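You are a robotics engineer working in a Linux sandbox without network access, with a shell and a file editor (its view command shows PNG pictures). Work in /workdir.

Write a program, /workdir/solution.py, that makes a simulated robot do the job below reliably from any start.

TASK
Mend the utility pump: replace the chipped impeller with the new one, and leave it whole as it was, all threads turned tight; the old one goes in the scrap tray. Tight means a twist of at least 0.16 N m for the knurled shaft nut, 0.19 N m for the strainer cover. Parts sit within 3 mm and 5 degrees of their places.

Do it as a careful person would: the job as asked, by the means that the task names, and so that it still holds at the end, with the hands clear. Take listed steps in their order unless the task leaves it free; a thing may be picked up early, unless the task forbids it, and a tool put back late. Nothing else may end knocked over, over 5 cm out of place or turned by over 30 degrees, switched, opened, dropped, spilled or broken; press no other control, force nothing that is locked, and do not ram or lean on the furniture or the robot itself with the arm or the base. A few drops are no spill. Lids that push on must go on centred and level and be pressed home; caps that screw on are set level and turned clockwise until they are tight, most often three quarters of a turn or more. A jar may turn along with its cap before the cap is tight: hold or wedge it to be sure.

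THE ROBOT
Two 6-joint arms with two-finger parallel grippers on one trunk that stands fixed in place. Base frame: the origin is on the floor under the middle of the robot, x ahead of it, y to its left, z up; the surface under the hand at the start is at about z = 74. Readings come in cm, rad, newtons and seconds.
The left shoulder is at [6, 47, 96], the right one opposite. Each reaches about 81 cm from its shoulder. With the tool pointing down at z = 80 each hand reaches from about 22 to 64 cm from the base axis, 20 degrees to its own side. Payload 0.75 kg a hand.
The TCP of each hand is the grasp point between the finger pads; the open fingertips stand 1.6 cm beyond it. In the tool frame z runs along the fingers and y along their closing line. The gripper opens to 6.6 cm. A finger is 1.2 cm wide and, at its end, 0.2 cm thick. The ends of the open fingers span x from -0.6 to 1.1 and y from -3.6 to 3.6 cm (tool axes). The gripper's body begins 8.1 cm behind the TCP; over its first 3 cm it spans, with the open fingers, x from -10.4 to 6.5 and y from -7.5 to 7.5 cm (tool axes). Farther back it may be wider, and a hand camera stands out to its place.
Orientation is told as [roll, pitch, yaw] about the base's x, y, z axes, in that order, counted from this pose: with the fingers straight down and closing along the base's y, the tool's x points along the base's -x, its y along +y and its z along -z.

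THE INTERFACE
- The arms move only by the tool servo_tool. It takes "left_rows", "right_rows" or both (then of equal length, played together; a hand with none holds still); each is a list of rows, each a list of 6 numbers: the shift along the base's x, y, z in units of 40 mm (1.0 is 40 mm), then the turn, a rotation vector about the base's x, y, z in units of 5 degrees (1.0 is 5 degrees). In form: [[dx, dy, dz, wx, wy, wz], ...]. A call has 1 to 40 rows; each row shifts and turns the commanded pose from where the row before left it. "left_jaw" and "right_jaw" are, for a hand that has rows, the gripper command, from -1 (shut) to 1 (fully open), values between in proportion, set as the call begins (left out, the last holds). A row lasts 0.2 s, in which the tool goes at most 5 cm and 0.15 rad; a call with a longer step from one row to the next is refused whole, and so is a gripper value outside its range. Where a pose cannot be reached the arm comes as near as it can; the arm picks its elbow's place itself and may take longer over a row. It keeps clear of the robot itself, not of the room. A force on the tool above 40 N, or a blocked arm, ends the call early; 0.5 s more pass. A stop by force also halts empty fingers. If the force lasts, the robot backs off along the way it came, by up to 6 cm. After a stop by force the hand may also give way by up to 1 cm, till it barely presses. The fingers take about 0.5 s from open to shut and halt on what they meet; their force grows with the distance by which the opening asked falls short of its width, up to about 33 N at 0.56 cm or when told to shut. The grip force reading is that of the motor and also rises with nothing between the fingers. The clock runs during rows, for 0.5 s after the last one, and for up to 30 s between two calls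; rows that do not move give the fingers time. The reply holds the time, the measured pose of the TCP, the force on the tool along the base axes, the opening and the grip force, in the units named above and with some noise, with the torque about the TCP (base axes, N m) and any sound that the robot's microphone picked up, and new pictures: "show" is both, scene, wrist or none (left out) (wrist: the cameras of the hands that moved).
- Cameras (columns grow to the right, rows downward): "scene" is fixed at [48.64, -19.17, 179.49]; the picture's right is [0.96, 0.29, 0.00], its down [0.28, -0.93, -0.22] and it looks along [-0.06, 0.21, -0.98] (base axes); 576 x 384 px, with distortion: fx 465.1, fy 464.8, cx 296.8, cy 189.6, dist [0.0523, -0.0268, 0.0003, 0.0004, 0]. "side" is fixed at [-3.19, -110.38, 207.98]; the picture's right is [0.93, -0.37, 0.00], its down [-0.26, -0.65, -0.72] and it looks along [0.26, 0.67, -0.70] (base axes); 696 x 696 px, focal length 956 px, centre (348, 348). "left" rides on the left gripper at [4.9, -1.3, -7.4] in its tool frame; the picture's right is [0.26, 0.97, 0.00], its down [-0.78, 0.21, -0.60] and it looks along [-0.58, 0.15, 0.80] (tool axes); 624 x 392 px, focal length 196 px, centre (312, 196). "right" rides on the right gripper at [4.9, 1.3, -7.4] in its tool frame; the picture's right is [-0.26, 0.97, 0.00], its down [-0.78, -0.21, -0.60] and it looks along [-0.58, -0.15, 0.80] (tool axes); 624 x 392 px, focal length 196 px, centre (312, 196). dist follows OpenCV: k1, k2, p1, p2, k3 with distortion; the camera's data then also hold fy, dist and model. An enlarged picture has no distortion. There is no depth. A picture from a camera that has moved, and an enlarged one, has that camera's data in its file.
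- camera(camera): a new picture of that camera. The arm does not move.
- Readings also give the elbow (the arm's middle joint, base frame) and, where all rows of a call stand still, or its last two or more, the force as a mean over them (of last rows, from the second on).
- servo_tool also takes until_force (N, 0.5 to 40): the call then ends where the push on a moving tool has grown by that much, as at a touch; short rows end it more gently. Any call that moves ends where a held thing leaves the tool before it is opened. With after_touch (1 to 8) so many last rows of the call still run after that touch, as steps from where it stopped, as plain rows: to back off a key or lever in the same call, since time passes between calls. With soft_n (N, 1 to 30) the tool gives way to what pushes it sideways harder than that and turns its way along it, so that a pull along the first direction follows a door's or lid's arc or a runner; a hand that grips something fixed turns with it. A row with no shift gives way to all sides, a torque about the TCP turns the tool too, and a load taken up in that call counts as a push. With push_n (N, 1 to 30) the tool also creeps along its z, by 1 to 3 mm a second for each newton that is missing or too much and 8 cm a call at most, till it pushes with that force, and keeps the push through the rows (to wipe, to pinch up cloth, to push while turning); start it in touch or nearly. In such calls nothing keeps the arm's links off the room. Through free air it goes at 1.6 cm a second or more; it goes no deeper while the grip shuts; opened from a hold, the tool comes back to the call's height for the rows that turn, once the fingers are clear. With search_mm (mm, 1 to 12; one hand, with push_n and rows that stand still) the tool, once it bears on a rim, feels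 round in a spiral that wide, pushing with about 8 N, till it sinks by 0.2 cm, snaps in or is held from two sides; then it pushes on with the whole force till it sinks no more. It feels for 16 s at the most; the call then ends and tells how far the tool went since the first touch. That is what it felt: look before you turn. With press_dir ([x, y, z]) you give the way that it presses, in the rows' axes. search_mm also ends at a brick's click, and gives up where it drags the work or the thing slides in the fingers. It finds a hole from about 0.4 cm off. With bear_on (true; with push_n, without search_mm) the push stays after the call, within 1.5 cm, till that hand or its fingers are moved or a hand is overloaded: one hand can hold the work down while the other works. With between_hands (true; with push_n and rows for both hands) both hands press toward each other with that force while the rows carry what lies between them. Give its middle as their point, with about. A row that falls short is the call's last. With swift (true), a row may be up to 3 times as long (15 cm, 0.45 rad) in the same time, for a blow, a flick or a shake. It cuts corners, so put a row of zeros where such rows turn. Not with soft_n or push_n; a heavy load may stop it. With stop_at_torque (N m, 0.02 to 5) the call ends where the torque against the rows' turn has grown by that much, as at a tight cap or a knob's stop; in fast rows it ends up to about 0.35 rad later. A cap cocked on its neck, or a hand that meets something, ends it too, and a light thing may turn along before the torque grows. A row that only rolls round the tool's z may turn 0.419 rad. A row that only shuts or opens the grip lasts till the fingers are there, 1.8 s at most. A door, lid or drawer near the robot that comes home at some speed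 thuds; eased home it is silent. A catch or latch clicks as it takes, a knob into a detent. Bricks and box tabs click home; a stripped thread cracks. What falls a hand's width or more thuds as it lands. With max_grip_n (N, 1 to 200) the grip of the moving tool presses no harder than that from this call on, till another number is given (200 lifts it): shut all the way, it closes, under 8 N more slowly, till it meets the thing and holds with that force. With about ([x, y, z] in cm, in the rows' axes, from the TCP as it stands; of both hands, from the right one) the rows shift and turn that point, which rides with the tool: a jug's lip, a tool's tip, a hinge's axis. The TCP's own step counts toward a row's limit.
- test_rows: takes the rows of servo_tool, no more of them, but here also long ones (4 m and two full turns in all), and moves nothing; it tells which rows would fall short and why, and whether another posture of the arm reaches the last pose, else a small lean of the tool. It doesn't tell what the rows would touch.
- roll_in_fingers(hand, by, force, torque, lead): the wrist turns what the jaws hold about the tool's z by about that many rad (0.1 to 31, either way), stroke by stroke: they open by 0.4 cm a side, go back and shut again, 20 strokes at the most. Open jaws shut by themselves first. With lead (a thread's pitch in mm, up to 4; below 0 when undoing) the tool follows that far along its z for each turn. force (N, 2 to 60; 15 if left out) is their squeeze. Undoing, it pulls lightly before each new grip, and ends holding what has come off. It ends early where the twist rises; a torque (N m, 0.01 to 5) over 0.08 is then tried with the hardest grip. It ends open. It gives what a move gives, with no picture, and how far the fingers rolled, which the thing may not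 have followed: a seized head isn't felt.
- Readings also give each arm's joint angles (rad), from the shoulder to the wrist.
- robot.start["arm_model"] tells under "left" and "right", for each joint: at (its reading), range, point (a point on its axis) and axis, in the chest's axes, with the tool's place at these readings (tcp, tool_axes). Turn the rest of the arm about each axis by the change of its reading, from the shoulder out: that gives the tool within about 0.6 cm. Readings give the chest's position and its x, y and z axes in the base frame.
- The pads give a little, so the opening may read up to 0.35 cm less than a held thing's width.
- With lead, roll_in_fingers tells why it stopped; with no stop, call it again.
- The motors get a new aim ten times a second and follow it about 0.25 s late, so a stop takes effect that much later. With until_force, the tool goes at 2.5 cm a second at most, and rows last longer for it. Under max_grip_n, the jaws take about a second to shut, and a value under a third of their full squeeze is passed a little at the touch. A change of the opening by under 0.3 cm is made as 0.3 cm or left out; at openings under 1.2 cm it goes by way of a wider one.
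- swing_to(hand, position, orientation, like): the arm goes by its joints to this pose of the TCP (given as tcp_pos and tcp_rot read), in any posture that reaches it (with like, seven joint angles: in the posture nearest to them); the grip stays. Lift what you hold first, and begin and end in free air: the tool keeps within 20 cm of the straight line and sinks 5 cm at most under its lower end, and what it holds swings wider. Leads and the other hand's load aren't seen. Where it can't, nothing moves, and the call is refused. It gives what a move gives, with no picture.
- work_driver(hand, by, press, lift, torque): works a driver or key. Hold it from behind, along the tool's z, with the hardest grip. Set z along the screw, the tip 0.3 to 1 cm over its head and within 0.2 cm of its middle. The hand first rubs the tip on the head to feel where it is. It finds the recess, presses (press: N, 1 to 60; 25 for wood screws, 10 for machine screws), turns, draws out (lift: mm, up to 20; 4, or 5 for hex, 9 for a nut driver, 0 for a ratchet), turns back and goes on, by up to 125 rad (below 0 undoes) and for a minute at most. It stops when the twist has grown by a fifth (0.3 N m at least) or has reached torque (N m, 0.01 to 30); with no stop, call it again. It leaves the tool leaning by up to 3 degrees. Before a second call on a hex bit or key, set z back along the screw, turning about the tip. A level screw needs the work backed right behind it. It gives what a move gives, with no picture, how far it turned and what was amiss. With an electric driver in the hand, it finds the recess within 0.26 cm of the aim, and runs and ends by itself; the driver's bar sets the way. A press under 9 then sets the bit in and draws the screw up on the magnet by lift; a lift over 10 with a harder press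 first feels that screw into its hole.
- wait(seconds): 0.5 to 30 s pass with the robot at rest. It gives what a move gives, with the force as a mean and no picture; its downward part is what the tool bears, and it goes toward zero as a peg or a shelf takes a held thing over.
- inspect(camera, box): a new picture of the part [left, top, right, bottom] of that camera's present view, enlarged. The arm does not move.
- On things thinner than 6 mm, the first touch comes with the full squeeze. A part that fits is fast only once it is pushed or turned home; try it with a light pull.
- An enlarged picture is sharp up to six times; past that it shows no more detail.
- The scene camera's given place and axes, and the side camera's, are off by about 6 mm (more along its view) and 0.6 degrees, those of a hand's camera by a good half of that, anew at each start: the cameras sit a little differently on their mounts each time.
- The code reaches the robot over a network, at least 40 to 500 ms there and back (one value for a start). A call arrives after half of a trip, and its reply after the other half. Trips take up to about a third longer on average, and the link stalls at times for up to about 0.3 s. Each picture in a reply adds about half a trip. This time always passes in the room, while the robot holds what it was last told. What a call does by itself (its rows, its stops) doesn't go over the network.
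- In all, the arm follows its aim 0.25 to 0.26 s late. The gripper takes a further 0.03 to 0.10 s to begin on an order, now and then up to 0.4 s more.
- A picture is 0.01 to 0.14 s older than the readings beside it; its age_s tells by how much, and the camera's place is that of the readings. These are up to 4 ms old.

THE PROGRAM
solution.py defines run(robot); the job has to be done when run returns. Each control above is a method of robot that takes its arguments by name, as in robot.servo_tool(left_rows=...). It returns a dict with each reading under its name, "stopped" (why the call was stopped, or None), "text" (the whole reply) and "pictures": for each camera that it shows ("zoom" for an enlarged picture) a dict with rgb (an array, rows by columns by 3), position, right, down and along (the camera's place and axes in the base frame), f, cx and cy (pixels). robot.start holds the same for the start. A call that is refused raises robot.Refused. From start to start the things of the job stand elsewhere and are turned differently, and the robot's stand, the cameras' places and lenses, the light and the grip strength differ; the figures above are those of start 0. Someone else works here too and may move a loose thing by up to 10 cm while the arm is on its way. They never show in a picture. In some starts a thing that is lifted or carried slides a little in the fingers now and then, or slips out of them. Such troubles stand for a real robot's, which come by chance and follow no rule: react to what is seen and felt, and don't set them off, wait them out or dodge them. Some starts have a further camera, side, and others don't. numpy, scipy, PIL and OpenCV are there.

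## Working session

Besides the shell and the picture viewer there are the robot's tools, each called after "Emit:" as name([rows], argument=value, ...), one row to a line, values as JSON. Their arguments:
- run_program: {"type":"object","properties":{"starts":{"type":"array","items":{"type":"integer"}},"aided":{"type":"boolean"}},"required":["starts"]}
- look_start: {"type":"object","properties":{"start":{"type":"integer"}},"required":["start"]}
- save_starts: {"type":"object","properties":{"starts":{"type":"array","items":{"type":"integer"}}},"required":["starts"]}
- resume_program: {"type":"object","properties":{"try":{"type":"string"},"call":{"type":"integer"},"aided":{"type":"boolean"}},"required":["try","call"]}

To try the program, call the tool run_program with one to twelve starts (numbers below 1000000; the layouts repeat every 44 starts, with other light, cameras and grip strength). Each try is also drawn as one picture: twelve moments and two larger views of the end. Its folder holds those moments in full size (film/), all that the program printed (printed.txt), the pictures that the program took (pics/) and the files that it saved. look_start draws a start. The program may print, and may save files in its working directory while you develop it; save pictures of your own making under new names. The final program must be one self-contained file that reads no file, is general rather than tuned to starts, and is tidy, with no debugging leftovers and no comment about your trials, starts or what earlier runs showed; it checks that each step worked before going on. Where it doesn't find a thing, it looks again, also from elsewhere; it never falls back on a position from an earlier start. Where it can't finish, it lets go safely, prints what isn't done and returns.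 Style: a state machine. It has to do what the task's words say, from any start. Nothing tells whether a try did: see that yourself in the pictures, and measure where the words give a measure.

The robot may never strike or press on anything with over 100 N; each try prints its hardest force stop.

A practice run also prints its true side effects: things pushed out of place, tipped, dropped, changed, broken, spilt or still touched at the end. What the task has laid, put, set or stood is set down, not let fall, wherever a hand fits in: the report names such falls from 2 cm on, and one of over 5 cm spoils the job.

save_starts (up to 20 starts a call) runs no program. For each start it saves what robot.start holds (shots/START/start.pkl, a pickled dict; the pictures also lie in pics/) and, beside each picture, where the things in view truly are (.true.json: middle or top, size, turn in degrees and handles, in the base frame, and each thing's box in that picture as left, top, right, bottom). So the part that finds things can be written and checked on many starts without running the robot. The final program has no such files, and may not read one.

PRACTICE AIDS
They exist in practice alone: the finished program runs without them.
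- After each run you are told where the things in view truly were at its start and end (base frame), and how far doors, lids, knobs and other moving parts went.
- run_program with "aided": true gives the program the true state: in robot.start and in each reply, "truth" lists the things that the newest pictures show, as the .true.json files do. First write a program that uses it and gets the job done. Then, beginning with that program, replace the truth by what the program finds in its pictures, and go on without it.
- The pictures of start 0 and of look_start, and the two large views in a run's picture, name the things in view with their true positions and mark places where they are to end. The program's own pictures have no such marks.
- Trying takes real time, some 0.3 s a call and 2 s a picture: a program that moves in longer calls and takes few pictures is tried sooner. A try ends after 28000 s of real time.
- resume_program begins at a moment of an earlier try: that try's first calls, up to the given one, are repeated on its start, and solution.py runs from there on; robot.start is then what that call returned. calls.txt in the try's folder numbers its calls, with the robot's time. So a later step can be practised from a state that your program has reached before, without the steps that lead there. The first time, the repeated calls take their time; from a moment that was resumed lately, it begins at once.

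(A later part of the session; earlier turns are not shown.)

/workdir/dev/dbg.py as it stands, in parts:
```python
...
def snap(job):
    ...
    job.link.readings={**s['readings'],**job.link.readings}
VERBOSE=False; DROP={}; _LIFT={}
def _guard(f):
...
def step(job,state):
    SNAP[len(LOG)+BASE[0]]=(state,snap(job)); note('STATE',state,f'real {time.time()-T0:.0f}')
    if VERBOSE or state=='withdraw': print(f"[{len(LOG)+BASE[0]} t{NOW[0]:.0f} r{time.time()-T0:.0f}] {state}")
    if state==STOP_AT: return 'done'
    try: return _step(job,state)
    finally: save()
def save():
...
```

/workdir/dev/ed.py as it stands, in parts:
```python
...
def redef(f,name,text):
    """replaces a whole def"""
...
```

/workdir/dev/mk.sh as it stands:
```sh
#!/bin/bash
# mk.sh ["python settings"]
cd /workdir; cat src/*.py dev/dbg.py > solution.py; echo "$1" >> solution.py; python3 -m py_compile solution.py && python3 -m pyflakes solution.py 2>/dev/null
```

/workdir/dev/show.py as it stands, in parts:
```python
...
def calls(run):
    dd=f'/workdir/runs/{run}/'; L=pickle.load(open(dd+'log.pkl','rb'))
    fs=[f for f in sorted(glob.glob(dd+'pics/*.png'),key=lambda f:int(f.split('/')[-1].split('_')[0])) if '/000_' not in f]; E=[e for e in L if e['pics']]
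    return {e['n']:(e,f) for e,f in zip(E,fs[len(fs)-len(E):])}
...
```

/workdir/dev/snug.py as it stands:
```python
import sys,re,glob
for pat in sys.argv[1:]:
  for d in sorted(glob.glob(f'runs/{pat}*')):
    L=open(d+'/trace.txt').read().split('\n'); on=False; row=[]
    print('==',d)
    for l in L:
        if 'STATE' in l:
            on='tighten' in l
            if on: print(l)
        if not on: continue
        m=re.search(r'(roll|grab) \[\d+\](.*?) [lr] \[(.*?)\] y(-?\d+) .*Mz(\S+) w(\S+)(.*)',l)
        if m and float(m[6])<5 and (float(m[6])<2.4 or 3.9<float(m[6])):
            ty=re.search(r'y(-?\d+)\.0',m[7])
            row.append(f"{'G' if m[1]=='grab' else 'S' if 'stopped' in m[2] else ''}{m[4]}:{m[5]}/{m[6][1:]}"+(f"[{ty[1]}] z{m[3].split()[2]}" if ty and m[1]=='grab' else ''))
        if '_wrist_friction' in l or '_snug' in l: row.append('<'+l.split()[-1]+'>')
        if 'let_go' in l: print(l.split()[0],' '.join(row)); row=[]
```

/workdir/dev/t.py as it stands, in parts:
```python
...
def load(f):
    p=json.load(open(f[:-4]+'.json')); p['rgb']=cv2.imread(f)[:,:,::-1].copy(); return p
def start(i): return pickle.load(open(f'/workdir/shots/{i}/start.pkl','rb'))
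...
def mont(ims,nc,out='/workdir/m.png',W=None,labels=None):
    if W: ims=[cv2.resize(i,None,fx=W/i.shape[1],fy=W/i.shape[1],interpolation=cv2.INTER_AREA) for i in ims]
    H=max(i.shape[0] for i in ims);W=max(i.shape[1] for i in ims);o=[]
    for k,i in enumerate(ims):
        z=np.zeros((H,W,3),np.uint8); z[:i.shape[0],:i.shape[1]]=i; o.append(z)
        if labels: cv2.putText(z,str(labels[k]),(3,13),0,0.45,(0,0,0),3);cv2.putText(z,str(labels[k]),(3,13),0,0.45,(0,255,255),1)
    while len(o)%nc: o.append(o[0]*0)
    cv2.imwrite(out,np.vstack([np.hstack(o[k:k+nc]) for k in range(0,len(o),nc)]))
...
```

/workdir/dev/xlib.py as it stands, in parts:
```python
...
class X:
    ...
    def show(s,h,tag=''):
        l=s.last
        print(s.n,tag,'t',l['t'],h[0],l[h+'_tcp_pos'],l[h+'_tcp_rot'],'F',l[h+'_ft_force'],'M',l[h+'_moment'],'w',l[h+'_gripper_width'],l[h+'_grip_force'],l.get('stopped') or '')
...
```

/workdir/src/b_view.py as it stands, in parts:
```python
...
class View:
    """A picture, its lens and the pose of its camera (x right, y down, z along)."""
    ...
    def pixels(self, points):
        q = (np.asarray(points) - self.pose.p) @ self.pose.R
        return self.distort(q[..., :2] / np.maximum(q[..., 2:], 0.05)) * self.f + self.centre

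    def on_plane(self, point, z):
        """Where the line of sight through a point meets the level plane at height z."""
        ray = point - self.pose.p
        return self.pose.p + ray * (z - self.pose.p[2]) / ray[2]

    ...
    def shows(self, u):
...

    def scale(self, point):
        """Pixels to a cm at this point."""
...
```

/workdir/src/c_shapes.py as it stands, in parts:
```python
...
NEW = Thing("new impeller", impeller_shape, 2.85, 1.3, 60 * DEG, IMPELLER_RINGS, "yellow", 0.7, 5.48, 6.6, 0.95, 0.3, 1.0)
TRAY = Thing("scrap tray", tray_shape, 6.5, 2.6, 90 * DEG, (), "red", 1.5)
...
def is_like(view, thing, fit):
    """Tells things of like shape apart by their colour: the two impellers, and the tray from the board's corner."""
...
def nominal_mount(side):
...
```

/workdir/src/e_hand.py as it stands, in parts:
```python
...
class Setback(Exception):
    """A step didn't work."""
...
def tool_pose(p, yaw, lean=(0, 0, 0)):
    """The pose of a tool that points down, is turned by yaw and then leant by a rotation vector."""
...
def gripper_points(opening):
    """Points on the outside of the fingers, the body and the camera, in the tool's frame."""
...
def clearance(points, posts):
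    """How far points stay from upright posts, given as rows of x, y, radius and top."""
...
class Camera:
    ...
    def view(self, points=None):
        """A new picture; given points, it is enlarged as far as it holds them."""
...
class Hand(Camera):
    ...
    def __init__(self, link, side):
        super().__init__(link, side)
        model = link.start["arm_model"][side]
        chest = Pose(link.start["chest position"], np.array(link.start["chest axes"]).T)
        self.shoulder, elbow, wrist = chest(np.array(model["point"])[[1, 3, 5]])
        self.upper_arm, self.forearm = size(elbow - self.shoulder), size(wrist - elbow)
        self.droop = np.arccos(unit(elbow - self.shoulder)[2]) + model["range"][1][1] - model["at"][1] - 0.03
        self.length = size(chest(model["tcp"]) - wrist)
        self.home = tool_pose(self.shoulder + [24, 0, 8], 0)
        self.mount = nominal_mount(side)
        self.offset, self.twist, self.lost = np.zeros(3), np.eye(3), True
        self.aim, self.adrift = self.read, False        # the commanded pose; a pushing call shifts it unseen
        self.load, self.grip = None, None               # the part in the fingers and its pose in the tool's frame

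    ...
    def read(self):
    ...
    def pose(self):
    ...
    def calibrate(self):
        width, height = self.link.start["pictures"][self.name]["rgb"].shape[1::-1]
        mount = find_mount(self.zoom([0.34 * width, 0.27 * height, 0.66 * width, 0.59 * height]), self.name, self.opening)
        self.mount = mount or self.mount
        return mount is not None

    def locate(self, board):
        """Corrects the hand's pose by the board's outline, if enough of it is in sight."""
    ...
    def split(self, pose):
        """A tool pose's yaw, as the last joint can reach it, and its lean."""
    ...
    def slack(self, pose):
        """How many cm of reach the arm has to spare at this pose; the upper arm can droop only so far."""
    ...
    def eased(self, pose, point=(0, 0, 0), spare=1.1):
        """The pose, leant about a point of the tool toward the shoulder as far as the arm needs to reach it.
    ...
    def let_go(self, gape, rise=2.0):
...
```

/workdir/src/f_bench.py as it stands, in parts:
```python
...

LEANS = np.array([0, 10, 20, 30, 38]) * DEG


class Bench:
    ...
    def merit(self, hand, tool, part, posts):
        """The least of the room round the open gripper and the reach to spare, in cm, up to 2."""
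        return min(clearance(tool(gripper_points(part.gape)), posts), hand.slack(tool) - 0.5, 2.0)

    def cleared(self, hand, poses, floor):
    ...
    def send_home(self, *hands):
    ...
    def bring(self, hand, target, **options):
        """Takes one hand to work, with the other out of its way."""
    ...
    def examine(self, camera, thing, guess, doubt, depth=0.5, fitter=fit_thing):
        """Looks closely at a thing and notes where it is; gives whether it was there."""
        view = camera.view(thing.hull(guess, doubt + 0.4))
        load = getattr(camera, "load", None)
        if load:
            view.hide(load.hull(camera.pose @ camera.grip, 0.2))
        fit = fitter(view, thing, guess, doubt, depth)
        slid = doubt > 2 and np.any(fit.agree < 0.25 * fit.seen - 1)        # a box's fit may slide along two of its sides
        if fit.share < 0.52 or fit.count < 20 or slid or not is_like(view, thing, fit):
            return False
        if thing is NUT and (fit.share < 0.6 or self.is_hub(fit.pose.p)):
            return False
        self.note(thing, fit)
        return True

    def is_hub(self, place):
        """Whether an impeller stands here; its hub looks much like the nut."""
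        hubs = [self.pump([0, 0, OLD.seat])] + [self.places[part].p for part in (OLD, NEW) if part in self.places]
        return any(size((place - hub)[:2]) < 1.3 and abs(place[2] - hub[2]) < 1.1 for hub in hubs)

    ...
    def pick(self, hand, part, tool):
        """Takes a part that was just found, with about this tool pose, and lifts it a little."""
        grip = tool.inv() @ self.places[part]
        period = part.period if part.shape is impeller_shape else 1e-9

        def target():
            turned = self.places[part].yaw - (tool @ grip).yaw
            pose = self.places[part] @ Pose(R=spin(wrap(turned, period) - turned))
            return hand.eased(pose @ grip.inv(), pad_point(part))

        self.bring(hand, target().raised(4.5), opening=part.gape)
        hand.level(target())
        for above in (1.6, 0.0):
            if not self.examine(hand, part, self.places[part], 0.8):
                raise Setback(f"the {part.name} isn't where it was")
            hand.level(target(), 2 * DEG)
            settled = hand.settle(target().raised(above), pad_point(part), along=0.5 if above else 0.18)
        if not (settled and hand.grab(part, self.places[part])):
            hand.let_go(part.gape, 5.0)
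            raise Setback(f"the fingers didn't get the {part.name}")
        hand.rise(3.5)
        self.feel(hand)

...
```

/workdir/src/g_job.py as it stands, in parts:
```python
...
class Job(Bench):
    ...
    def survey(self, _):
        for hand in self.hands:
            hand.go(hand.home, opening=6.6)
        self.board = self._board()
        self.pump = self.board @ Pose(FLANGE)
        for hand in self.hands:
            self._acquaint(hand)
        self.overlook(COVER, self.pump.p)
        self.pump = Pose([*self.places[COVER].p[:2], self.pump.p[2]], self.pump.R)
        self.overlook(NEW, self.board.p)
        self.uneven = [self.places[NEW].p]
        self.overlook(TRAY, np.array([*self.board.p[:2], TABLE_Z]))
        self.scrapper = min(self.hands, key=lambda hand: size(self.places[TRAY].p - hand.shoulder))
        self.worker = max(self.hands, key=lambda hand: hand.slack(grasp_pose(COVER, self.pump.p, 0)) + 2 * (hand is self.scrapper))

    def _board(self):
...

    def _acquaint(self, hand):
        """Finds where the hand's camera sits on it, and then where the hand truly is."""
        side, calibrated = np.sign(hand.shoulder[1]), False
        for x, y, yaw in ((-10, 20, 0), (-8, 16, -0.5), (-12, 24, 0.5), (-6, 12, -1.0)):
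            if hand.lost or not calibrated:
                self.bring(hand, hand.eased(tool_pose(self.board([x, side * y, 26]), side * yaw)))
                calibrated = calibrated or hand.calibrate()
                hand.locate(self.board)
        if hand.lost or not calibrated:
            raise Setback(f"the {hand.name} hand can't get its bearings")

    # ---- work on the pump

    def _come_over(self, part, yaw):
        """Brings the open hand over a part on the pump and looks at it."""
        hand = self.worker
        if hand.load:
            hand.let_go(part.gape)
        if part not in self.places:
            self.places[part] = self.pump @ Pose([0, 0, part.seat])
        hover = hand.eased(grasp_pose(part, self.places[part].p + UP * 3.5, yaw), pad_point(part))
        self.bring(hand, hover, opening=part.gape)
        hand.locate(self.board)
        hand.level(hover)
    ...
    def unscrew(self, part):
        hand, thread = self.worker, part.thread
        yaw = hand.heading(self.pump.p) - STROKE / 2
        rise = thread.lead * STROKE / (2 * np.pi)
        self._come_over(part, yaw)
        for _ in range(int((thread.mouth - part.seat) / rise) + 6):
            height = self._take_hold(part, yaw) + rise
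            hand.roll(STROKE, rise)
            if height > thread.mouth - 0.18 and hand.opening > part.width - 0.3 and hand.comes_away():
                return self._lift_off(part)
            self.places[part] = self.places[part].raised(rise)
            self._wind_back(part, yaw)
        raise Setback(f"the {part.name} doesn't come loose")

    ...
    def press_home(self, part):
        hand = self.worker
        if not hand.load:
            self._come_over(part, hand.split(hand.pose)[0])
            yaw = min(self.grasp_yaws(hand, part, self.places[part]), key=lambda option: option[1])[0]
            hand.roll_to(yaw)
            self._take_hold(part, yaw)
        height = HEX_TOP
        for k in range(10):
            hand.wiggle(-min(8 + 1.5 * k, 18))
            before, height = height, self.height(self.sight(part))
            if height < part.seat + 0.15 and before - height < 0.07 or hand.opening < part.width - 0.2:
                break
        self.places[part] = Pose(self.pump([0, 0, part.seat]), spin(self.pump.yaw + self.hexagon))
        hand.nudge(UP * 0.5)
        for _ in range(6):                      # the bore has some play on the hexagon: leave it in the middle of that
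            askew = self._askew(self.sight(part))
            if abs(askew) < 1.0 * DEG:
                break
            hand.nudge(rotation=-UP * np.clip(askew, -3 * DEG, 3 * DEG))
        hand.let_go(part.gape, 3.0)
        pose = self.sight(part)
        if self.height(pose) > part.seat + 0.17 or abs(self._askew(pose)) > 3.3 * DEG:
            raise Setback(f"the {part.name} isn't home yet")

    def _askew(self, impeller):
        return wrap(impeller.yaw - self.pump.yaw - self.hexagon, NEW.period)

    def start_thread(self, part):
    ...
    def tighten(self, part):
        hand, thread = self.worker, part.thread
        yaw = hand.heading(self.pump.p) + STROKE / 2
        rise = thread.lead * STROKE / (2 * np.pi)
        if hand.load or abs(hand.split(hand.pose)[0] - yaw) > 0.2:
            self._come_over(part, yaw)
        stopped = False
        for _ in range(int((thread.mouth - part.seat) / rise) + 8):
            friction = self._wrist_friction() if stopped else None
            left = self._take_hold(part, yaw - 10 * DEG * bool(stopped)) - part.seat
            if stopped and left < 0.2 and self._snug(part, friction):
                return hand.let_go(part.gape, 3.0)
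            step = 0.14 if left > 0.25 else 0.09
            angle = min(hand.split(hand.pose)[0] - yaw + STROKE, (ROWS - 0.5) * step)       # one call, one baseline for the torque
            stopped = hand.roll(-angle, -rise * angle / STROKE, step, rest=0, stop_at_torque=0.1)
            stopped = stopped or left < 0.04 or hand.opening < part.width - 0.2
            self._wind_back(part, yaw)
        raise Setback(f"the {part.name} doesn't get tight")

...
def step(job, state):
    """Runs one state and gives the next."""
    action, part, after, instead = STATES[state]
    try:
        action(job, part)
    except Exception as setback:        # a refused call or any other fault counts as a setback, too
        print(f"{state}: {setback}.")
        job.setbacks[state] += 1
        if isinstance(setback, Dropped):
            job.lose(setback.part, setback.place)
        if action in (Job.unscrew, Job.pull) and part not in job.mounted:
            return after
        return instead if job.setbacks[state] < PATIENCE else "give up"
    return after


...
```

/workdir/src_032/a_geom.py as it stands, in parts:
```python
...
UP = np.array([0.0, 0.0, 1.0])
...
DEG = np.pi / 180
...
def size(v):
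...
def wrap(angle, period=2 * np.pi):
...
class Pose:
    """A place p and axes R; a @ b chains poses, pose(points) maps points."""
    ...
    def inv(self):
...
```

```bash
cd /workdir && python3 - <<'E'
import pickle
L={e['n']:e for e in pickle.load(open('runs/041_start105/log.pkl','rb'))}
for n in (222,227,240):
    r=L[n]['r']; print(n,r['text'][:420].replace('\n',' | ')); print(r['right_joint angles'],r['right_elbow'],r['right_tcp_pos'])
s=pickle.load(open('runs/041_start105/start.pkl','rb')) if False else pickle.load(open('runs/041_start132/start.pkl','rb'))
print(s['arm_model']['right']['range'])
E
```

```text
222 t: 465.6 | left_tcp_pos: [30.21, 46.05, 105.18] | left_tcp_rot: [-0.007, -0.049, -0.012] | left_ft_force: [3.1, -1.3, 1.0] | left_moment: [0.02, -0.02, 0.09] | left_gripper_width: 6.6 | left_grip_force: 0.0 | left_joint angles: [0.035, -0.417, 0.0, 2.012, 0.005, 1.499, 0.021] | left_elbow: [-0.72, 47.2, 125.82] | right_tcp_pos: [22.48, 10.98, 84.08] | right_tcp_rot: [0.072, -0.492, 1.096] | right_ft_force: [1.9, 0.2, 8.6] | right_moment: [-
[1.304, 0.703, 0.0, 1.33, -0.047, 0.614, 0.22] [12.29, -23.9, 114.98] [22.48, 10.98, 84.08]
227 t: 471.1 | left_tcp_pos: [30.19, 46.06, 105.18] | left_tcp_rot: [-0.007, -0.049, -0.012] | left_ft_force: [3.0, -1.1, 0.2] | left_moment: [-0.01, -0.07, 0.06] | left_gripper_width: 6.6 | left_grip_force: 0.0 | left_joint angles: [0.033, -0.419, 0.0, 2.012, 0.005, 1.499, 0.021] | left_elbow: [-0.72, 47.2, 125.82] | right_tcp_pos: [22.63, 10.86, 83.9] | right_tcp_rot: [0.065, -0.483, 1.086] | right_ft_force: [0.1, -6.3, 6.8] | right_moment: [
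[1.304, 0.709, 0.0, 1.325, -0.063, 0.625, 0.244] [12.38, -23.8, 114.92] [22.63, 10.86, 83.9]
240 t: 484.9 | left_tcp_pos: [30.15, 46.06, 105.17] | left_tcp_rot: [-0.007, -0.049, -0.012] | left_ft_force: [1.8, -1.6, 0.0] | left_moment: [0.04, -0.05, 0.06] | left_gripper_width: 6.6 | left_grip_force: 0.1 | left_joint angles: [0.033, -0.419, 0.0, 2.014, 0.007, 1.499, 0.021] | left_elbow: [-0.81, 47.21, 125.8] | right_tcp_pos: [22.63, 10.87, 83.88] | right_tcp_rot: [0.063, -0.482, 1.086] | right_ft_force: [-0.2, -4.7, 8.5] | right_moment: 
[1.304, 0.709, 0.0, 1.323, -0.065, 0.627, 0.244] [12.38, -23.8, 114.92] [22.63, 10.87, 83.88]
[[-3.05433, 3.05433], [-1.81514, 1.22173], [0.0, 0.0], [0.03491, 3.10669], [-3.05433, 3.05433], [-1.8326, 2.19911], [-3.05433, 3.05433]]
```

```bash
cd /workdir && python3 - <<'E'
import pickle
L={e['n']:e for e in pickle.load(open('runs/041_start105/log.pkl','rb'))}
for n in (221,222,223,227,240):
    r=L[n]['r']; print(n,[l for l in r['text'].split('\n') if not l.startswith(('left_','right_','t:','chest','truth'))][:3])
import glob,re,collections
C=collections.Counter()
for d in glob.glob('runs/039*')+glob.glob('runs/041*'):
    for e in pickle.load(open(d+'/log.pkl','rb')):
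        if e['name']=='servo_tool':
            for l in e['r']['text'].split('\n'):
                if not l.startswith(('left_','right_','t:','chest','truth')): C[re.sub(r'[-\d.]+','#',l)[:230]]+=1
for k,v in C.most_common(14): print(v,k)
E
```

```text
221 ["right joints allow a turn about the tool's z of: [2.793, -3.142]"]
222 ["right hand out of reach, approached as far as the arm can: row 2 (row 2: the arm would meet the robot's body; short by 2.0 cm and 0.0 rad)", "right joints allow a turn about the tool's z of: [1.571, 0.0]"]
223 ["right hand out of reach, approached as far as the arm can: row 1 (row 1: the arm would meet the robot's body; short by 1.9 cm and 0.0 rad)", "right joints allow a turn about the tool's z of: [1.571, 0.0]"]
227 ["right hand out of reach, approached as far as the arm can: row 1 (row 1: the arm would meet the robot's body; short by 0.3 cm and 0.0 rad)", "right joints allow a turn about the tool's z of: [1.571, 0.0]"]
240 ["right hand out of reach, approached as far as the arm can: row 1 (row 1: the arm would meet the robot's body; short by 0.3 cm and 0.0 rad)", "right joints allow a turn about the tool's z of: [1.571, 0.0]"]
7341 left joints allow a turn about the tool's z of: [#, #]
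2108 right joints allow a turn about the tool's z of: [#, #]
252 right hand out of reach, approached as far as the arm can: row # (row #: the arm would meet the robot's body; short by # cm and # rad)
36 stopped in row # (left hand): the torque grew by the amount asked; the commanded pose is now the measured one
5 stopped in row # (right hand): the torque grew by the amount asked; the commanded pose is now the measured one
4 heard: thud
1 stopped in row # (left hand): the held thing left the tool; the commanded pose is now the measured one
```

```bash
cd /workdir && python3 - <<'E'
import pickle
for run in ('041_start101','039_start100'):
    L=pickle.load(open(f'runs/{run}/log.pkl','rb')); S=pickle.load(open(f'runs/{run}/snap.pkl','rb')); st=''; last=None
    print(run)
    for e in L:
        if e['n']-1 in S: st=S[e['n']-1][0]
        if st!='tighten nut': continue
        T={t['name'].split()[0]:t for t in e['r'].get('truth',[])}
        k=tuple((T[n]['yaw'] if n in T else None) for n in ('new','utility'))
        h='left' if run[2]=='1' else 'right'
        if k!=last: print(e['n'],k,T.get('knurled',{}).get('centre'),T.get('knurled',{}).get('yaw'),e['r'][h+'_moment'][2],e['r'][h+'_ft_force'],e['r'][h+'_gripper_width'])
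        last=k
E
python3 dev/snug.py 041_start101 | cut -c1-400
```

```text
041_start101
510 (-91.0, -90.0) [38.4, 5.0, 90.8] 9.0 -0.13 [-7.0, 11.2, -3.2] 3.6
571 (-93.0, -90.0) [38.4, 5.0, 90.2] 82.0 0.21 [-2.7, 4.8, 0.6] 2.1
580 (-94.0, -90.0) [38.4, 5.0, 90.1] -38.0 -0.24 [0.4, 1.0, 0.1] 2.19
039_start100
347 (-94.0, -91.0) [38.4, -0.1, 90.8] 6.0 -0.11 [-2.8, -4.9, 0.1] 3.59
375 (-94.0, -90.0) [38.4, -0.1, 90.5] 150.0 0.1 [-7.1, -9.3, -3.2] 2.11
430 (-95.0, -90.0) [38.4, -0.1, 90.1] -44.0 0.45 [9.8, 12.0, -0.7] 2.15
== runs/041_start101
509 t771 STATE tighten nut real 1040
520 G105:-0.05/.16[9] z91.63 -207:0.12/.16
530 G105:-0.08/.19[55] z91.67 -208:0.16/.16
538 G106:-0.13/.1[105] z91.68 -208:0.14/.1
546 G105:-0.12/.16[153] z91.63 -98:0.13/.16
554 G106:-0.09/.19[-52] z91.47 -97:0.13/.1
563 G105:0.0/.16[117] z91.43 -98:0.15/.16
572 G105:-0.05/.16[-87] z91.43 -98:0.21/.1
581 G105:-0.11/.16[82] z91.52 S-15:-0.24/.19
595 <0.12> G95:-0.06/.16[-38] z91.43 94:0.39/.16 92:0.38/.19 <True>
668 t1083 STATE tighten cover real 1425
675 G106:-0.05/.17[-136] z94.07 S-110:-0.35/.2
690 <0.11> G96:-0.11/.17[9] z93.84 95:0.41/.17 93:0.44/.17 <True>
```

```bash
cd /workdir && cat > /tmp/e.py <<'E'
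import sys; sys.path.insert(0,'dev'); from ed import *
sub('b',"""        slid = doubt > 2 and np.any(fit.agree < 0.25 * fit.seen - 1)        # a box's fit may slide along two of its sides
        if fit.share < 0.52 or fit.count < 20 or slid or not is_like(view, thing, fit):
            return False
""","""        if camera in self.cameras:              # from afar, a thing's size tells its distance poorly
            fit.pose = Pose(view.on_plane(fit.pose.p + UP * thing.face, guess.p[2] + thing.face) - UP * thing.face, fit.pose.R)
        slid = doubt > 2 and np.any(fit.agree < 0.25 * fit.seen - 1)        # a box's fit may slide along two of its sides
        if fit.share < 0.52 or fit.count < (20 if doubt > 1 else 14) or slid or not is_like(view, thing, fit):
            return False
""")
sub('b',"abs(place[2] - hub[2]) < 1.1 for hub","place[2] < hub[2] + 1.75 for hub")
sub('b',"""            if not self.examine(hand, part, self.places[part], 0.8):
""","""            if not any(self.examine(hand, part, self.places[part], 0.8, 0.5, fitter) for fitter in (fit_thing, fit_tilted)):
""")
sub('b',"""        \"\"\"The least of the room round the open gripper and the reach to spare, in cm, up to 2.\"\"\"
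        return min(clearance(tool(gripper_points(part.gape)), posts), hand.slack(tool) - 0.5, 2.0)
""","""        \"\"\"The least of the room round the open gripper, the wrist's room from the trunk and the reach to spare, up to 2 cm.\"\"\"
        berth = size(tool([0, 0, -hand.length])[:2]) - TRUNK_RADIUS
        return min(clearance(tool(gripper_points(part.gape)), posts), berth, hand.slack(tool) - 0.5, 2.0)
""")
sub('b',"LEANS = np.array([0, 10, 20, 30, 38]) * DEG\n","LEANS = np.array([0, 10, 20, 30, 38]) * DEG\nTRUNK_RADIUS = 20.5\n")
sub('j',"""        for _ in range(6):                      # the bore has some play on the hexagon: leave it in the middle of that
""","""        for _ in range(6):
""")
sub('j',"abs(self._askew(pose)) > 3.3 * DEG","abs(self._askew(pose)) > 2.5 * DEG")
sub('j',"""        return wrap(impeller.yaw - self.pump.yaw - self.hexagon, NEW.period)
""","""        \"\"\"How far the impeller is turned in its play on the hexagon, allowing for the nut to drag it clockwise a little.\"\"\"
        return wrap(impeller.yaw - self.pump.yaw - self.hexagon - 1.5 * DEG, NEW.period)
""")
E
python3 /tmp/e.py && grep -n "def free_spot" -A32 src/f_bench.py | sed -n 10,22p
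```

```text
260-            if np.any(np.abs(spot[:2]) > BOARD_HALF - max(part.radius + 0.6, 3.4)) or room < 1.0:
261-                continue
262-            liking = 0.1 * min(room, 6) + (0.04 * min(end * spot[1], 20) - 0.03 * abs(spot[0] + 2) if part.thread else 0)
263-            for turned in np.arange(-90, 91, 30) * DEG:
264-                yaw = hand.load_yaw(hand.heading(foot) + turned)
265-                tool = hand.placing(foot, yaw)
266-                score = liking - 0.2 * abs(turned) - (7 + 3 * abs(turned)) * (tool @ hand.grip).tilt
267-                options.append((score, self.merit(hand, tool, part, posts) if hand.slack(tool) < 0.7 else
268-                                min(clearance(tool(gripper_points(part.gape)), posts), 2.0), foot, yaw))
269-        best = (-np.inf, None, None)
270-        for score, merit, foot, yaw in sorted(options, key=lambda option: -option[0] - option[1]):
271-            if score + merit <= best[0]:
272-                break
```

```bash
cd /workdir && cat > /tmp/e.py <<'E'
import sys; sys.path.insert(0,'dev'); from ed import *
sub('b',"""                options.append((score, self.merit(hand, tool, part, posts) if hand.slack(tool) < 0.7 else
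                                min(clearance(tool(gripper_points(part.gape)), posts), 2.0), foot, yaw))
""","""                if hand.slack(tool) > 0.7:
                    options.append((score, min(clearance(tool(gripper_points(part.gape)), posts), 2.0), foot, yaw))
""")
sub('h',"""        self.mount = nominal_mount(side)
""","""        self.mount, self.calibrated = nominal_mount(side), False
""")
sub('h',"""        self.mount = mount or self.mount
        return mount is not None
""","""        self.mount, self.calibrated = mount or self.mount, mount is not None
""")
redef('j','_acquaint','''    def _acquaint(self, hand):
        """Finds where the hand's camera sits on it, and then where the hand truly is."""
        side, hand.lost = np.sign(hand.shoulder[1]), True
        for x, y, yaw in ((-10, 20, 0), (-8, 16, -0.5), (-12, 24, 0.5), (-6, 12, -1.0)):
            self.bring(hand, hand.eased(tool_pose(self.board([x, side * y, 26]), side * yaw)))
            if not hand.calibrated:
                hand.calibrate()
            if hand.locate(self.board) and hand.calibrated:
                return
        raise Setback(f"the {hand.name} hand can't get its bearings")

    def look_again(self):
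        """Finds the board and both hands anew, in case one of them isn't where it was thought to be."""
        for hand in self.hands:
            if hand.load in self.mounted:
                hand.let_go(hand.load.gape, 3.0)
        self.send_home(*self.hands)
        moved = self._board() @ self.board.inv()
        self.board, self.pump = moved @ self.board, moved @ self.pump
        self.places = {thing: pose if thing is TRAY else moved @ pose for thing, pose in self.places.items()}
        for hand in self.hands:
            self._acquaint(hand)
''')
sub('j',"""    try:
        action(job, part)
""","""    try:
        if job.setbacks[state] in (2, 4) and state != "survey":
            job.look_again()
        action(job, part)
""")
E
python3 /tmp/e.py && sed -n 1,66p src/g_job.py
```

```text
# ---------------------------------------------------------------- the job

class Job(Bench):
    """Each public method is the action of a state; it returns when its step is done, or raises Setback."""

    def __init__(self, robot):
        super().__init__(robot)
        self.hexagon = None         # the yaw of the shaft's hexagon on the pump
        self.setbacks = Counter()

    def survey(self, _):
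        for hand in self.hands:
            hand.go(hand.home, opening=6.6)
        self.board = self._board()
        self.pump = self.board @ Pose(FLANGE)
        for hand in self.hands:
            self._acquaint(hand)
        self.overlook(COVER, self.pump.p)
        self.pump = Pose([*self.places[COVER].p[:2], self.pump.p[2]], self.pump.R)
        self.overlook(NEW, self.board.p)
        self.uneven = [self.places[NEW].p]
        self.overlook(TRAY, np.array([*self.board.p[:2], TABLE_Z]))
        self.scrapper = min(self.hands, key=lambda hand: size(self.places[TRAY].p - hand.shoulder))
        self.worker = max(self.hands, key=lambda hand: hand.slack(grasp_pose(COVER, self.pump.p, 0)) + 2 * (hand is self.scrapper))

    def _board(self):
        for camera in self.cameras:
            fit = find_board(camera.view())
            if fit.share > 0.6 and np.sum(fit.agree > 15) >= 3:
                return fit.pose
        for hand in self.hands:
            hand.go(tool_pose([24, 0.25 * hand.shoulder[1], 108], 0))
            fit = find_board(hand.view())
            hand.go(hand.home)
            if fit.share > 0.4 and np.sum(fit.agree > 10) >= 3:
                return fit.pose
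        raise Setback("the board is nowhere to be seen")

    def _acquaint(self, hand):
        """Finds where the hand's camera sits on it, and then where the hand truly is."""
        side, hand.lost = np.sign(hand.shoulder[1]), True
        for x, y, yaw in ((-10, 20, 0), (-8, 16, -0.5), (-12, 24, 0.5), (-6, 12, -1.0)):
            self.bring(hand, hand.eased(tool_pose(self.board([x, side * y, 26]), side * yaw)))
            if not hand.calibrated:
                hand.calibrate()
            if hand.locate(self.board) and hand.calibrated:
                return
        raise Setback(f"the {hand.name} hand can't get its bearings")

    def look_again(self):
        """Finds the board and both hands anew, in case one of them isn't where it was thought to be."""
        for hand in self.hands:
            if hand.load in self.mounted:
                hand.let_go(hand.load.gape, 3.0)
        self.send_home(*self.hands)
        moved = self._board() @ self.board.inv()
        self.board, self.pump = moved @ self.board, moved @ self.pump
        self.places = {thing: pose if thing is TRAY else moved @ pose for thing, pose in self.places.items()}
        for hand in self.hands:
            self._acquaint(hand)

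    # ---- work on the pump

    def _come_over(self, part, yaw):
```

```bash
cd /workdir && cat > /tmp/e.py <<'E'
import sys; sys.path.insert(0,'dev'); from ed import *
sub('j',"""        for hand in self.hands:
            self._acquaint(hand)

    # ---- work""","""        self.uneven = [moved(spot) for spot in self.uneven]
        for hand in self.hands:
            self._acquaint(hand)

    # ---- work""")
sub('j',"""        if hand.load or abs(hand.split(hand.pose)[0] - yaw) > 0.2:
            self._come_over(part, yaw)
        stopped = False
""","""        self._come_over(part, yaw)
        stopped = False
""")
sub('j','''    """Each public method is the action of a state; it returns when its step is done, or raises Setback."""''',
'''    """The actions of the states. Each returns when it has checked that its step is done, or raises Setback."""''')
sub('dev/dbg.py',"    if state==STOP_AT: return 'done'\n","    if state==STOP_AT: return 'done'\n    if state in FORCE: FORCE.remove(state); job.setbacks[state]=2\n")
sub('dev/dbg.py',"VERBOSE=False;","VERBOSE=False; FORCE=[];")
E
python3 /tmp/e.py
sh dev/mk.sh "FORCE=['unscrew nut','scrap old','slip new on','press new home','tighten nut','start cover']"
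```

```text
(no output)
```

Emit:
run_program(starts=[105,106,104,101,188,145], aided=true)

```text
start 105: the program ran to its end; ended at 1151 s after 591 calls; force stops 0; side effects: none; picture: runs/042_start105/film.png
truly, at the start (base frame, cm): new impeller middle [36.0, 2.5, 76.9], turned -90.0 degrees; strainer cover middle [43.5, 15.0, 90.3], turned -90.0 degrees; scrap tray inside top [66.0, -32.1, 74.4], turned -86.0 degrees; utility pump middle [45.0, 15.0, 83.0], turned -90.0 degrees; pump repair board middle [41.5, 15.0, 75.5], turned -90.0 degrees
truly, at the end (base frame, cm): new impeller middle [43.3, 15.1, 88.9], turned -29.0 degrees; strainer cover middle [43.3, 15.1, 90.3], turned 7.0 degrees; chipped impeller middle [65.6, -31.7, 75.1], turned 139.0 degrees; scrap tray inside top [65.6, -32.2, 74.4], turned -85.0 degrees; utility pump middle [44.8, 15.1, 83.0], turned -90.0 degrees; pump repair board middle [41.4, 15.0, 75.5], turned -90.0 degrees
[589 t1145 r1313] withdraw
The new impeller is in, nut and cover are tight, and the old impeller lies in the scrap tray.

start 106: the program ran to its end; ended at 1049 s after 648 calls; force stops 0; side effects: none; picture: runs/042_start106/film.png
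truly, at the start (base frame, cm): new impeller middle [41.0, 2.5, 76.9], turned -90.0 degrees; strainer cover middle [48.5, 15.0, 90.3], turned -90.0 degrees; scrap tray inside top [55.1, -33.8, 74.4], turned -106.0 degrees; utility pump middle [50.0, 15.0, 83.0], turned -90.0 degrees; pump repair board middle [46.5, 15.0, 75.5], turned -90.0 degrees
truly, at the end (base frame, cm): new impeller middle [48.4, 15.1, 88.9], turned -29.0 degrees; strainer cover middle [48.4, 15.1, 90.3], turned -6.0 degrees; chipped impeller middle [55.3, -33.5, 75.1], turned 139.0 degrees; scrap tray inside top [54.7, -33.9, 74.4], turned -105.0 degrees; scrap tray middle [54.7, -33.9, 75.3], turned -105.0 degrees; utility pump middle [49.9, 15.1, 83.0], turned -90.0 degrees
slip new on: the new impeller has left the fingers.
press new home: the pump's flange can't be made out.
press new home: the pump's flange can't be made out.
[646 t1044 r1271] withdraw
The new impeller is in, nut and cover are tight, and the old impeller lies in the scrap tray.

start 104: the program ran to its end; ended at 1492 s after 1054 calls; force stops 0; side effects: none; picture: runs/042_start104/film.png
truly, at the start (base frame, cm): new impeller middle [36.0, 2.5, 76.9], turned -90.0 degrees; strainer cover middle [43.5, 15.0, 90.3], turned -90.0 degrees; scrap tray inside top [64.9, -31.3, 74.4], turned -96.0 degrees; utility pump middle [45.0, 15.0, 83.0], turned -90.0 degrees; pump repair board middle [41.5, 15.0, 75.5], turned -90.0 degrees
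truly, at the end (base frame, cm): new impeller middle [43.4, 15.1, 88.9], turned -29.0 degrees; knurled shaft nut middle [32.3, 25.6, 76.5], turned 153.0 degrees; strainer cover middle [39.5, 35.1, 78.5], turned 38.0 degrees; chipped impeller middle [64.5, -31.5, 75.1], turned 131.0 degrees; scrap tray inside top [64.5, -31.5, 74.4], turned -97.0 degrees; utility pump middle [44.9, 15.1, 83.0], turned -90.0 degrees
park nut: the shaft nut has left the fingers.
fetch nut: the shaft nut has left the fingers.
re-lay nut: the shaft nut is nowhere to be seen.
re-lay nut: the shaft nut is nowhere to be seen.
re-lay nut: the shaft nut is nowhere to be seen.
re-lay nut: the shaft nut is nowhere to be seen.
re-lay nut: the shaft nut is nowhere to be seen.
re-lay nut: the shaft nut is nowhere to be seen.
Not done: re-lay nut, fetch nut, start nut, tighten nut, fetch cover, start cover, tighten cover.

start 101: the program ran to its end; ended at 1006 s after 596 calls; force stops 0; side effects: none; picture: runs/042_start101/film.png
truly, at the start (base frame, cm): new impeller middle [31.0, -7.5, 76.9], turned -90.0 degrees; strainer cover middle [38.5, 5.0, 90.3], turned -90.0 degrees; scrap tray inside top [52.9, -44.0, 74.4], turned -118.0 degrees; utility pump middle [40.0, 5.0, 83.0], turned -90.0 degrees; pump repair board middle [36.5, 5.0, 75.5], turned -90.0 degrees; scrap tray middle [52.9, -44.0, 75.3], turned -118.0 degrees
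truly, at the end (base frame, cm): new impeller middle [38.4, 5.1, 88.9], turned -89.0 degrees; strainer cover middle [38.4, 5.1, 90.3], turned 9.0 degrees; chipped impeller middle [52.9, -44.2, 75.1], turned 123.0 degrees; scrap tray inside top [52.7, -44.0, 74.4], turned -118.0 degrees; scrap tray middle [52.7, -44.0, 75.3], turned -118.0 degrees
[594 t1001 r1247] withdraw
The new impeller is in, nut and cover are tight, and the old impeller lies in the scrap tray.

start 188: the program ran to its end; ended at 1234 s after 845 calls; force stops 0; side effects: none; picture: runs/042_start188/film.png
truly, at the start (base frame, cm): new impeller middle [31.0, -12.5, 76.9], turned -90.0 degrees; strainer cover middle [38.5, 0.0, 90.3], turned -90.0 degrees; scrap tray inside top [63.1, -35.4, 74.4], turned -113.0 degrees; utility pump middle [40.0, 0.0, 83.0], turned -90.0 degrees; pump repair board middle [36.5, 0.0, 75.5], turned -90.0 degrees; leaflet middle [66.5, 5.5, 87.3], turned -78.0 degrees
truly, at the end (base frame, cm): new impeller middle [38.3, -0.2, 88.9], turned 30.0 degrees; knurled shaft nut middle [38.3, -0.2, 90.1], turned -82.0 degrees; strainer cover middle [31.5, -51.6, 77.7], turned 92.0 degrees; chipped impeller middle [63.3, -35.2, 75.1], turned -49.0 degrees; scrap tray inside top [63.1, -35.4, 74.4], turned -113.0 degrees
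start cover: the strainer cover has left the fingers.
fetch cover: the strainer cover is nowhere to be seen.
re-lay cover: the strainer cover is nowhere to be seen.
re-lay cover: the strainer cover is nowhere to be seen.
re-lay cover: the strainer cover is nowhere to be seen.
re-lay cover: the strainer cover is nowhere to be seen.
re-lay cover: the strainer cover is nowhere to be seen.
re-lay cover: the strainer cover is nowhere to be seen.
Not done: re-lay cover, fetch cover, start cover, tighten cover.

start 145: the program ran to its end; ended at 976 s after 615 calls; force stops 0; side effects: none; picture: runs/042_start145/film.png
truly, at the start (base frame, cm): new impeller middle [31.0, -7.5, 76.9], turned -90.0 degrees; strainer cover middle [38.5, 5.0, 90.3], turned -90.0 degrees; scrap tray inside top [52.9, -44.0, 74.4], turned -118.0 degrees; utility pump middle [40.0, 5.0, 83.0], turned -90.0 degrees; pump repair board middle [36.5, 5.0, 75.5], turned -90.0 degrees
truly, at the end (base frame, cm): new impeller middle [38.4, 5.0, 88.9], turned -29.0 degrees; strainer cover middle [38.4, 5.0, 90.3], turned 7.0 degrees; chipped impeller middle [52.9, -44.1, 75.1], turned 120.0 degrees; scrap tray inside top [52.8, -44.0, 74.4], turned -117.0 degrees; scrap tray middle [52.8, -44.0, 75.3], turned -117.0 degrees
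[613 t971 r1221] withdraw
The new impeller is in, nut and cover are tight, and the old impeller lies in the scrap tray.
```

```bash
cd /workdir && for s in 106 104 188; do echo == $s; grep -B5 -A5 "left the tool\|has left" runs/042_start$s/trace.txt | sed -E 's/\[[0-9 ]{12,}\]//; s/(new impeller|shaft nut|strainer cover)//' | cut -c1-180 | head -28; done
```

```text
== 106
283 t440    go [1]  l [ 30.01  46.68 104.56] y-1 [0.7 0.1] F[ 7. -2.  2.] Mz-0.16 w5.42 | [29.1, 44.9, 103.5] [102.7, 104.2] y-5.0 t1
284 t444    go [1]  r [ 37.48  -3.55 101.84] y0 [0.3 0.2] F[-11. -14.  -7.] Mz0.11 w6.6 
285 t444     fit_board [17 14 38 50] d[ 0.15 -0.03  0.05] [-0.1 -0.2 -0.1] err[0.2 0.9 0.1]
286 t448    go [1]  r [ 30.39 -46.65 105.07] y0 [1.4 0.3] F[7. 1. 2.] Mz-0.12 w6.6 
287 t452    go [1]  l [48.55 16.77 95.5 ] y-30 [0.9 0.2] F[-13.  10.  -3.] Mz0.11 w4.68 | [49.2, 14.8, 94.0] [93.2, 94.7] y-47.0 t2
287 t452 SETBACK the  has left the fingers
287 t452 STATE fetch new real 511
288 t454    go [1]  l [ 49.27  16.2  103.09] y-30 [-1.3 -3. ] F[-15.  12.  -7.] Mz0.13 w6.6 
289 t454     fit_board [33 21  5 33] d[-0.05  0.14 -0.11] [-0.1  0.2 -0.5] err[0.3 0.4 0.1]
291 t454     fit_thing  [51.26 15.6  87.59] y-10 t1.5  sh0.35 | [49.9, 14.3, 90.3] [87.8, 92.8] y-48.0 t36
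292 t454     fit_thing  [44.71 21.15 87.99] y14 t0.5  sh0.20 | [49.9, 14.3, 90.3] [87.8, 92.8] y-48.0 t36
== 104
140 t284    grab [1] True l [43.79 14.65 92.23] y-198 [0.1 0. ] F[-8.  5.  1.] Mz0.11 w2.14 | [43.5, 15.0, 90.8] [90.2, 91.4] y-9.0 t0
141 t290    roll [1]  l [43.86 14.8  92.24] y116 [-0.2 -0.8] F[-10.   7.   0.] Mz-0.12 w2.11 | [43.5, 15.1, 90.9] [90.3, 91.5] y-63.0 t1
143 t294    comes_away [2] True l [43.73 15.   93.65] y116 [1.  0.2] F[-3.  3. -6.] Mz-0.08 w2.11 | [43.3, 15.3, 92.3] [91.6, 92.9] y-63.0 t2
144 t296 STATE park nut real 304
144 t296    free_spot [0] ([33.84 26.36 75.4 ], -4.52)  
145 t301   STOP stopped in row 20 (left hand): the held thing left the tool; the commanded pose is now the measured one
145 t301   SOUND heard: thud
145 t301    go [1] stopped in row 20 (left hand): the held thing left the tool; the commanded pose is now the measured one l [37.1  22.15 96.38] y-27 [-0.7  0.8] F[-3.  3. -1.] Mz0
145 t301 SETBACK the  has left the fingers
145 t301 STATE park nut real 310
146 t304    go [1]  l [33.07 25.81 88.64] y-38 [-19.  -23.1] F[ 6. -5. -2.] Mz0.17 w6.58 
147 t304     fit_board [25 29 19 10] d[ 0.11 -0.32 -0.38] [-1.3  0.5 -0.1] err[0.3 0.3 0.2]
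149 t304     fit_thing  [33.75  8.43 75.13] y-2 t0.5 [26  3  2  0] sh0.27 | [33.8, 7.8, 76.0] [75.4, 76.6] y167.0 t0
150 t304     fit_thing  [44.74 11.7  74.15] y0 t0.2 [ 6 12  7  0] sh0.22 | [33.8, 7.8, 76.0] [75.4, 76.6] y167.0 t0
--
397 t736    settle [3] True l [33.45 26.49 79.2 ] y23 [ 0.  -0.3] F[ 1. -2.  4.] Mz0.12 w3.57 
398 t736     fit_thing  [33.42 26.39 75.11] y-0 t0.3 [47 19 16 20] sh0.88 | [33.0, 27.1, 76.0] [75.4, 76.6] y178.0 t0
398 t736    level [0]  l [33.45 26.49 79.2 ] y23 [ 0.  -0.3] F[ 1. -2.  4.] Mz0.12 w3.57 
404 t746    settle [6] True l [33.54 26.43 76.97] y23 [0.5 0.2] F[-6.  5.  2.] Mz-0.05 w3.57 
405 t748    grab [1] True l [33.57 26.41 76.98] y23 [0.5 0.2] F[-4.  4.  2.] Mz-0.09 w2.16 | [33.0, 27.1, 76.0] [75.4, 76.6] y178.0 t0
406 t750   STOP stopped in row 5 (left hand): the held thing left the tool; the commanded pose is now the measured one
406 t750 SETBACK the  has left the fingers
406 t750 STATE re-lay nut real 816
407 t752    go [1]  l [32.97 26.91 84.6 ] y23 [1.8 2. ] F[-0.  0. -6.] Mz-0.03 w6.58 
408 t753    go [1]  l [34.59 27.75 88.75] y23 [0.9 1.1] F[-2.  0. -6.] Mz0.13 w6.58 
409 t753     fit_board [14 28 20  0] d[-0.05 -0.04  0.02] [-0.1  0.1  0. ] err[0.6 0.4 0.2]
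411 t753     fit_thing  [32.79 25.01 72.63] y0 t0.4 [22 14  5  6] sh0.41 | [32.3, 25.6, 76.5] [75.4, 77.6] y153.0 t90
== 188
525 t862    grab [1] True r [ 40.85 -23.25  81.6 ] y34 [ 0.4 -0.1] F[2. 2. 5.] Mz0.04 w4.16 | [40.3, -22.0, 78.5] [75.4, 81.5] y4.0 t0
528 t865     fit_thing  [ 40.3  -23.52  79.25] y3 t1.6 [75 22] sh0.92 | [39.9, -22.2, 82.4] [79.1, 85.6] y4.0 t2
528 t865    _well_held [0] True  
528 t865 STATE start cover real 1030
529 t868    go [1]  r [ 40.18 -23.46  89.36] y35 [-1.   2.9] F[ 1.  2. -6.] Mz-0.13 w4.16 | [39.5, -22.4, 86.2] [82.9, 89.6] y5.0 t3
530 t870   STOP stopped in row 6 (right hand): the held thing left the tool; the commanded pose is now the measured one
530 t870   SOUND heard: thud
530 t870    go [1] stopped in row 6 (right hand): the held thing left the tool; the commanded pose is now the measured one r [ 35.41 -35.16  97.39] y18 [-0.   0.5] F[ 0. -1.  0.] M
530 t870 STATE fetch cover real 1034
531 t872    go [1]  r [ 37.28 -35.32  89.87] y22 [ 0.6 -0.3] F[1. 1. 4.] Mz-0.07 w6.57 
532 t872     fit_board [ 5  0  0 43] d[0.06 0.25 0.25] [ 0.3 -0.1  0. ] err[1.  0.9 0.3]
535 t876    go [1]  r [ 35.56 -33.28  89.6 ] y113 [0.3 1.4] F[-1. -1.  0.] Mz-0.12 w6.57 
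536 t876     fit_board [15 14 48 42] d[0.03 0.22 0.31] [ 0.6 -0.3 -0.1] err[0.1 0.5 0.1]
```

```bash
cd /workdir
awk '$1>=406 && $1<=440' runs/042_start104/trace.txt | grep "fit_" | cut -c1-150 | head -8; awk '$1>=530 && $1<=560' runs/042_start188/trace.txt | grep "fit_t" | cut -c1-170 | head -3; python3 dev/show.py 042_start104 409 411 398; cp m.png m1.png
```

```text
409 t753     fit_board [14 28 20  0] d[-0.05 -0.04  0.02] [-0.1  0.1  0. ] err[0.6 0.4 0.2]
411 t753     fit_thing shaft nut [32.79 25.01 72.63] y0 t0.4 [22 14  5  6] sh0.41 | [32.3, 25.6, 76.5] [75.4, 77.6] y153.0 t90
412 t753     fit_thing shaft nut [37.81 37.11 75.58] y-1 t0.3 [13  7  5  7] sh0.28 | [32.3, 25.6, 76.5] [75.4, 77.6] y153.0 t90
413 t753     fit_thing shaft nut [40.89 19.86 73.57] y-5 t0.7 [18  7  8 12] sh0.39 | [32.3, 25.6, 76.5] [75.4, 77.6] y153.0 t90
414 t753     fit_thing shaft nut [32.63 24.95 73.89] y-0 t2.2 [21 10  9 11] sh0.44 | [32.3, 25.6, 76.5] [75.4, 77.6] y153.0 t90
415 t753     fit_thing shaft nut [42.21 19.68 71.89] y1 t0.3 [14  4 11  6] sh0.30 | [32.3, 25.6, 76.5] [75.4, 77.6] y153.0 t90
416 t753     fit_thing shaft nut [38.53 17.92 73.43] y-6 t0.5 [17  7  6 11] sh0.35 | [32.3, 25.6, 76.5] [75.4, 77.6] y153.0 t90
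418 t753     fit_tilted shaft nut [32.49 24.38 74.91] y-1 t31.8 [26 11 14 11] sh0.53 | [32.3, 25.6, 76.5] [75.4, 77.6] y153.0 t90
538 t876     fit_thing strainer cover [ 18.96 -39.04  72.39] y-1 t0.4 [7 5] sh0.08 | [31.5, -51.6, 77.7] [71.9, 83.5] y92.0 t136
540 t876     fit_tilted strainer cover [ 22.3  -38.12  72.59] y-2 t31.2 [9 9] sh0.10 | [31.5, -51.6, 77.7] [71.9, 83.5] y92.0 t136
544 t889     fit_thing strainer cover [38.76 -6.33 74.94] y4 t0.8 [16  5] sh0.12 | [31.5, -51.6, 77.7] [71.9, 83.5] y92.0 t136
```

View /workdir/m1.png

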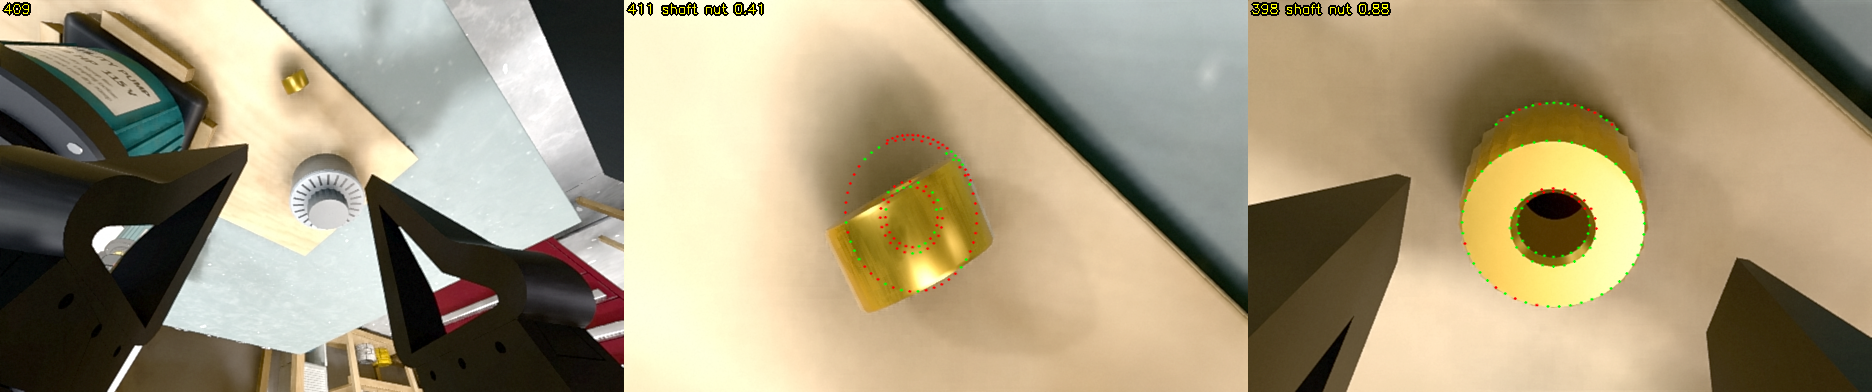

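```bash
cd /workdir && cat > dev/a34.py <<'E'
import sys
exec(open('/workdir/dev/show.py').read().split("d=sorted")[0])
exec("def calls"+open('/workdir/dev/show.py').read().split("def calls")[1].split("C=calls")[0])
def best(run,p,n0,k=3,half=7):
    C=calls(run); out=[]
    for n,(e,f) in C.items():
        if n<=n0 or 'vpose' not in e: continue
        v=View(load(f),Pose(*e['vpose'])); u=v.pixels(p)
        if (p-v.pose.p)@v.pose.R[:,2]>3 and v.shows(u) and 20<u[0]<v.width-20 and 20<u[1]<v.height-20: out.append((v.scale(p),n,e['side'],v,u))
    res=[]
    for side in ('scene','side','left','right'):
        o=sorted([x for x in out if x[2]==side],key=lambda x:-x[0])[:1 if side in('scene','side') else k]
        for s,n,_,v,u in o:
            r=int(half*s); im=cv2.getRectSubPix(v.rgb[:,:,::-1].astype(np.uint8).copy(),(2*r,2*r),tuple(map(float,u))); res.append((cv2.resize(im,(300,300),interpolation=cv2.INTER_CUBIC),f'{run[-3:]} {n} {side} {s:.0f}px/cm'))
    return res
R=best('042_start188',np.array([31.9,-52.6,77.7]),530,2,9)+best('041_start132',np.array([26.9,4.4,76.1]),165,2,5)+best('042_start104',np.array([32.7,25,76.5]),406,3,2.5)
mont([r[0] for r in R],6,labels=[r[1] for r in R])
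E
python3 dev/a34.py
```

```text
(no output)
```

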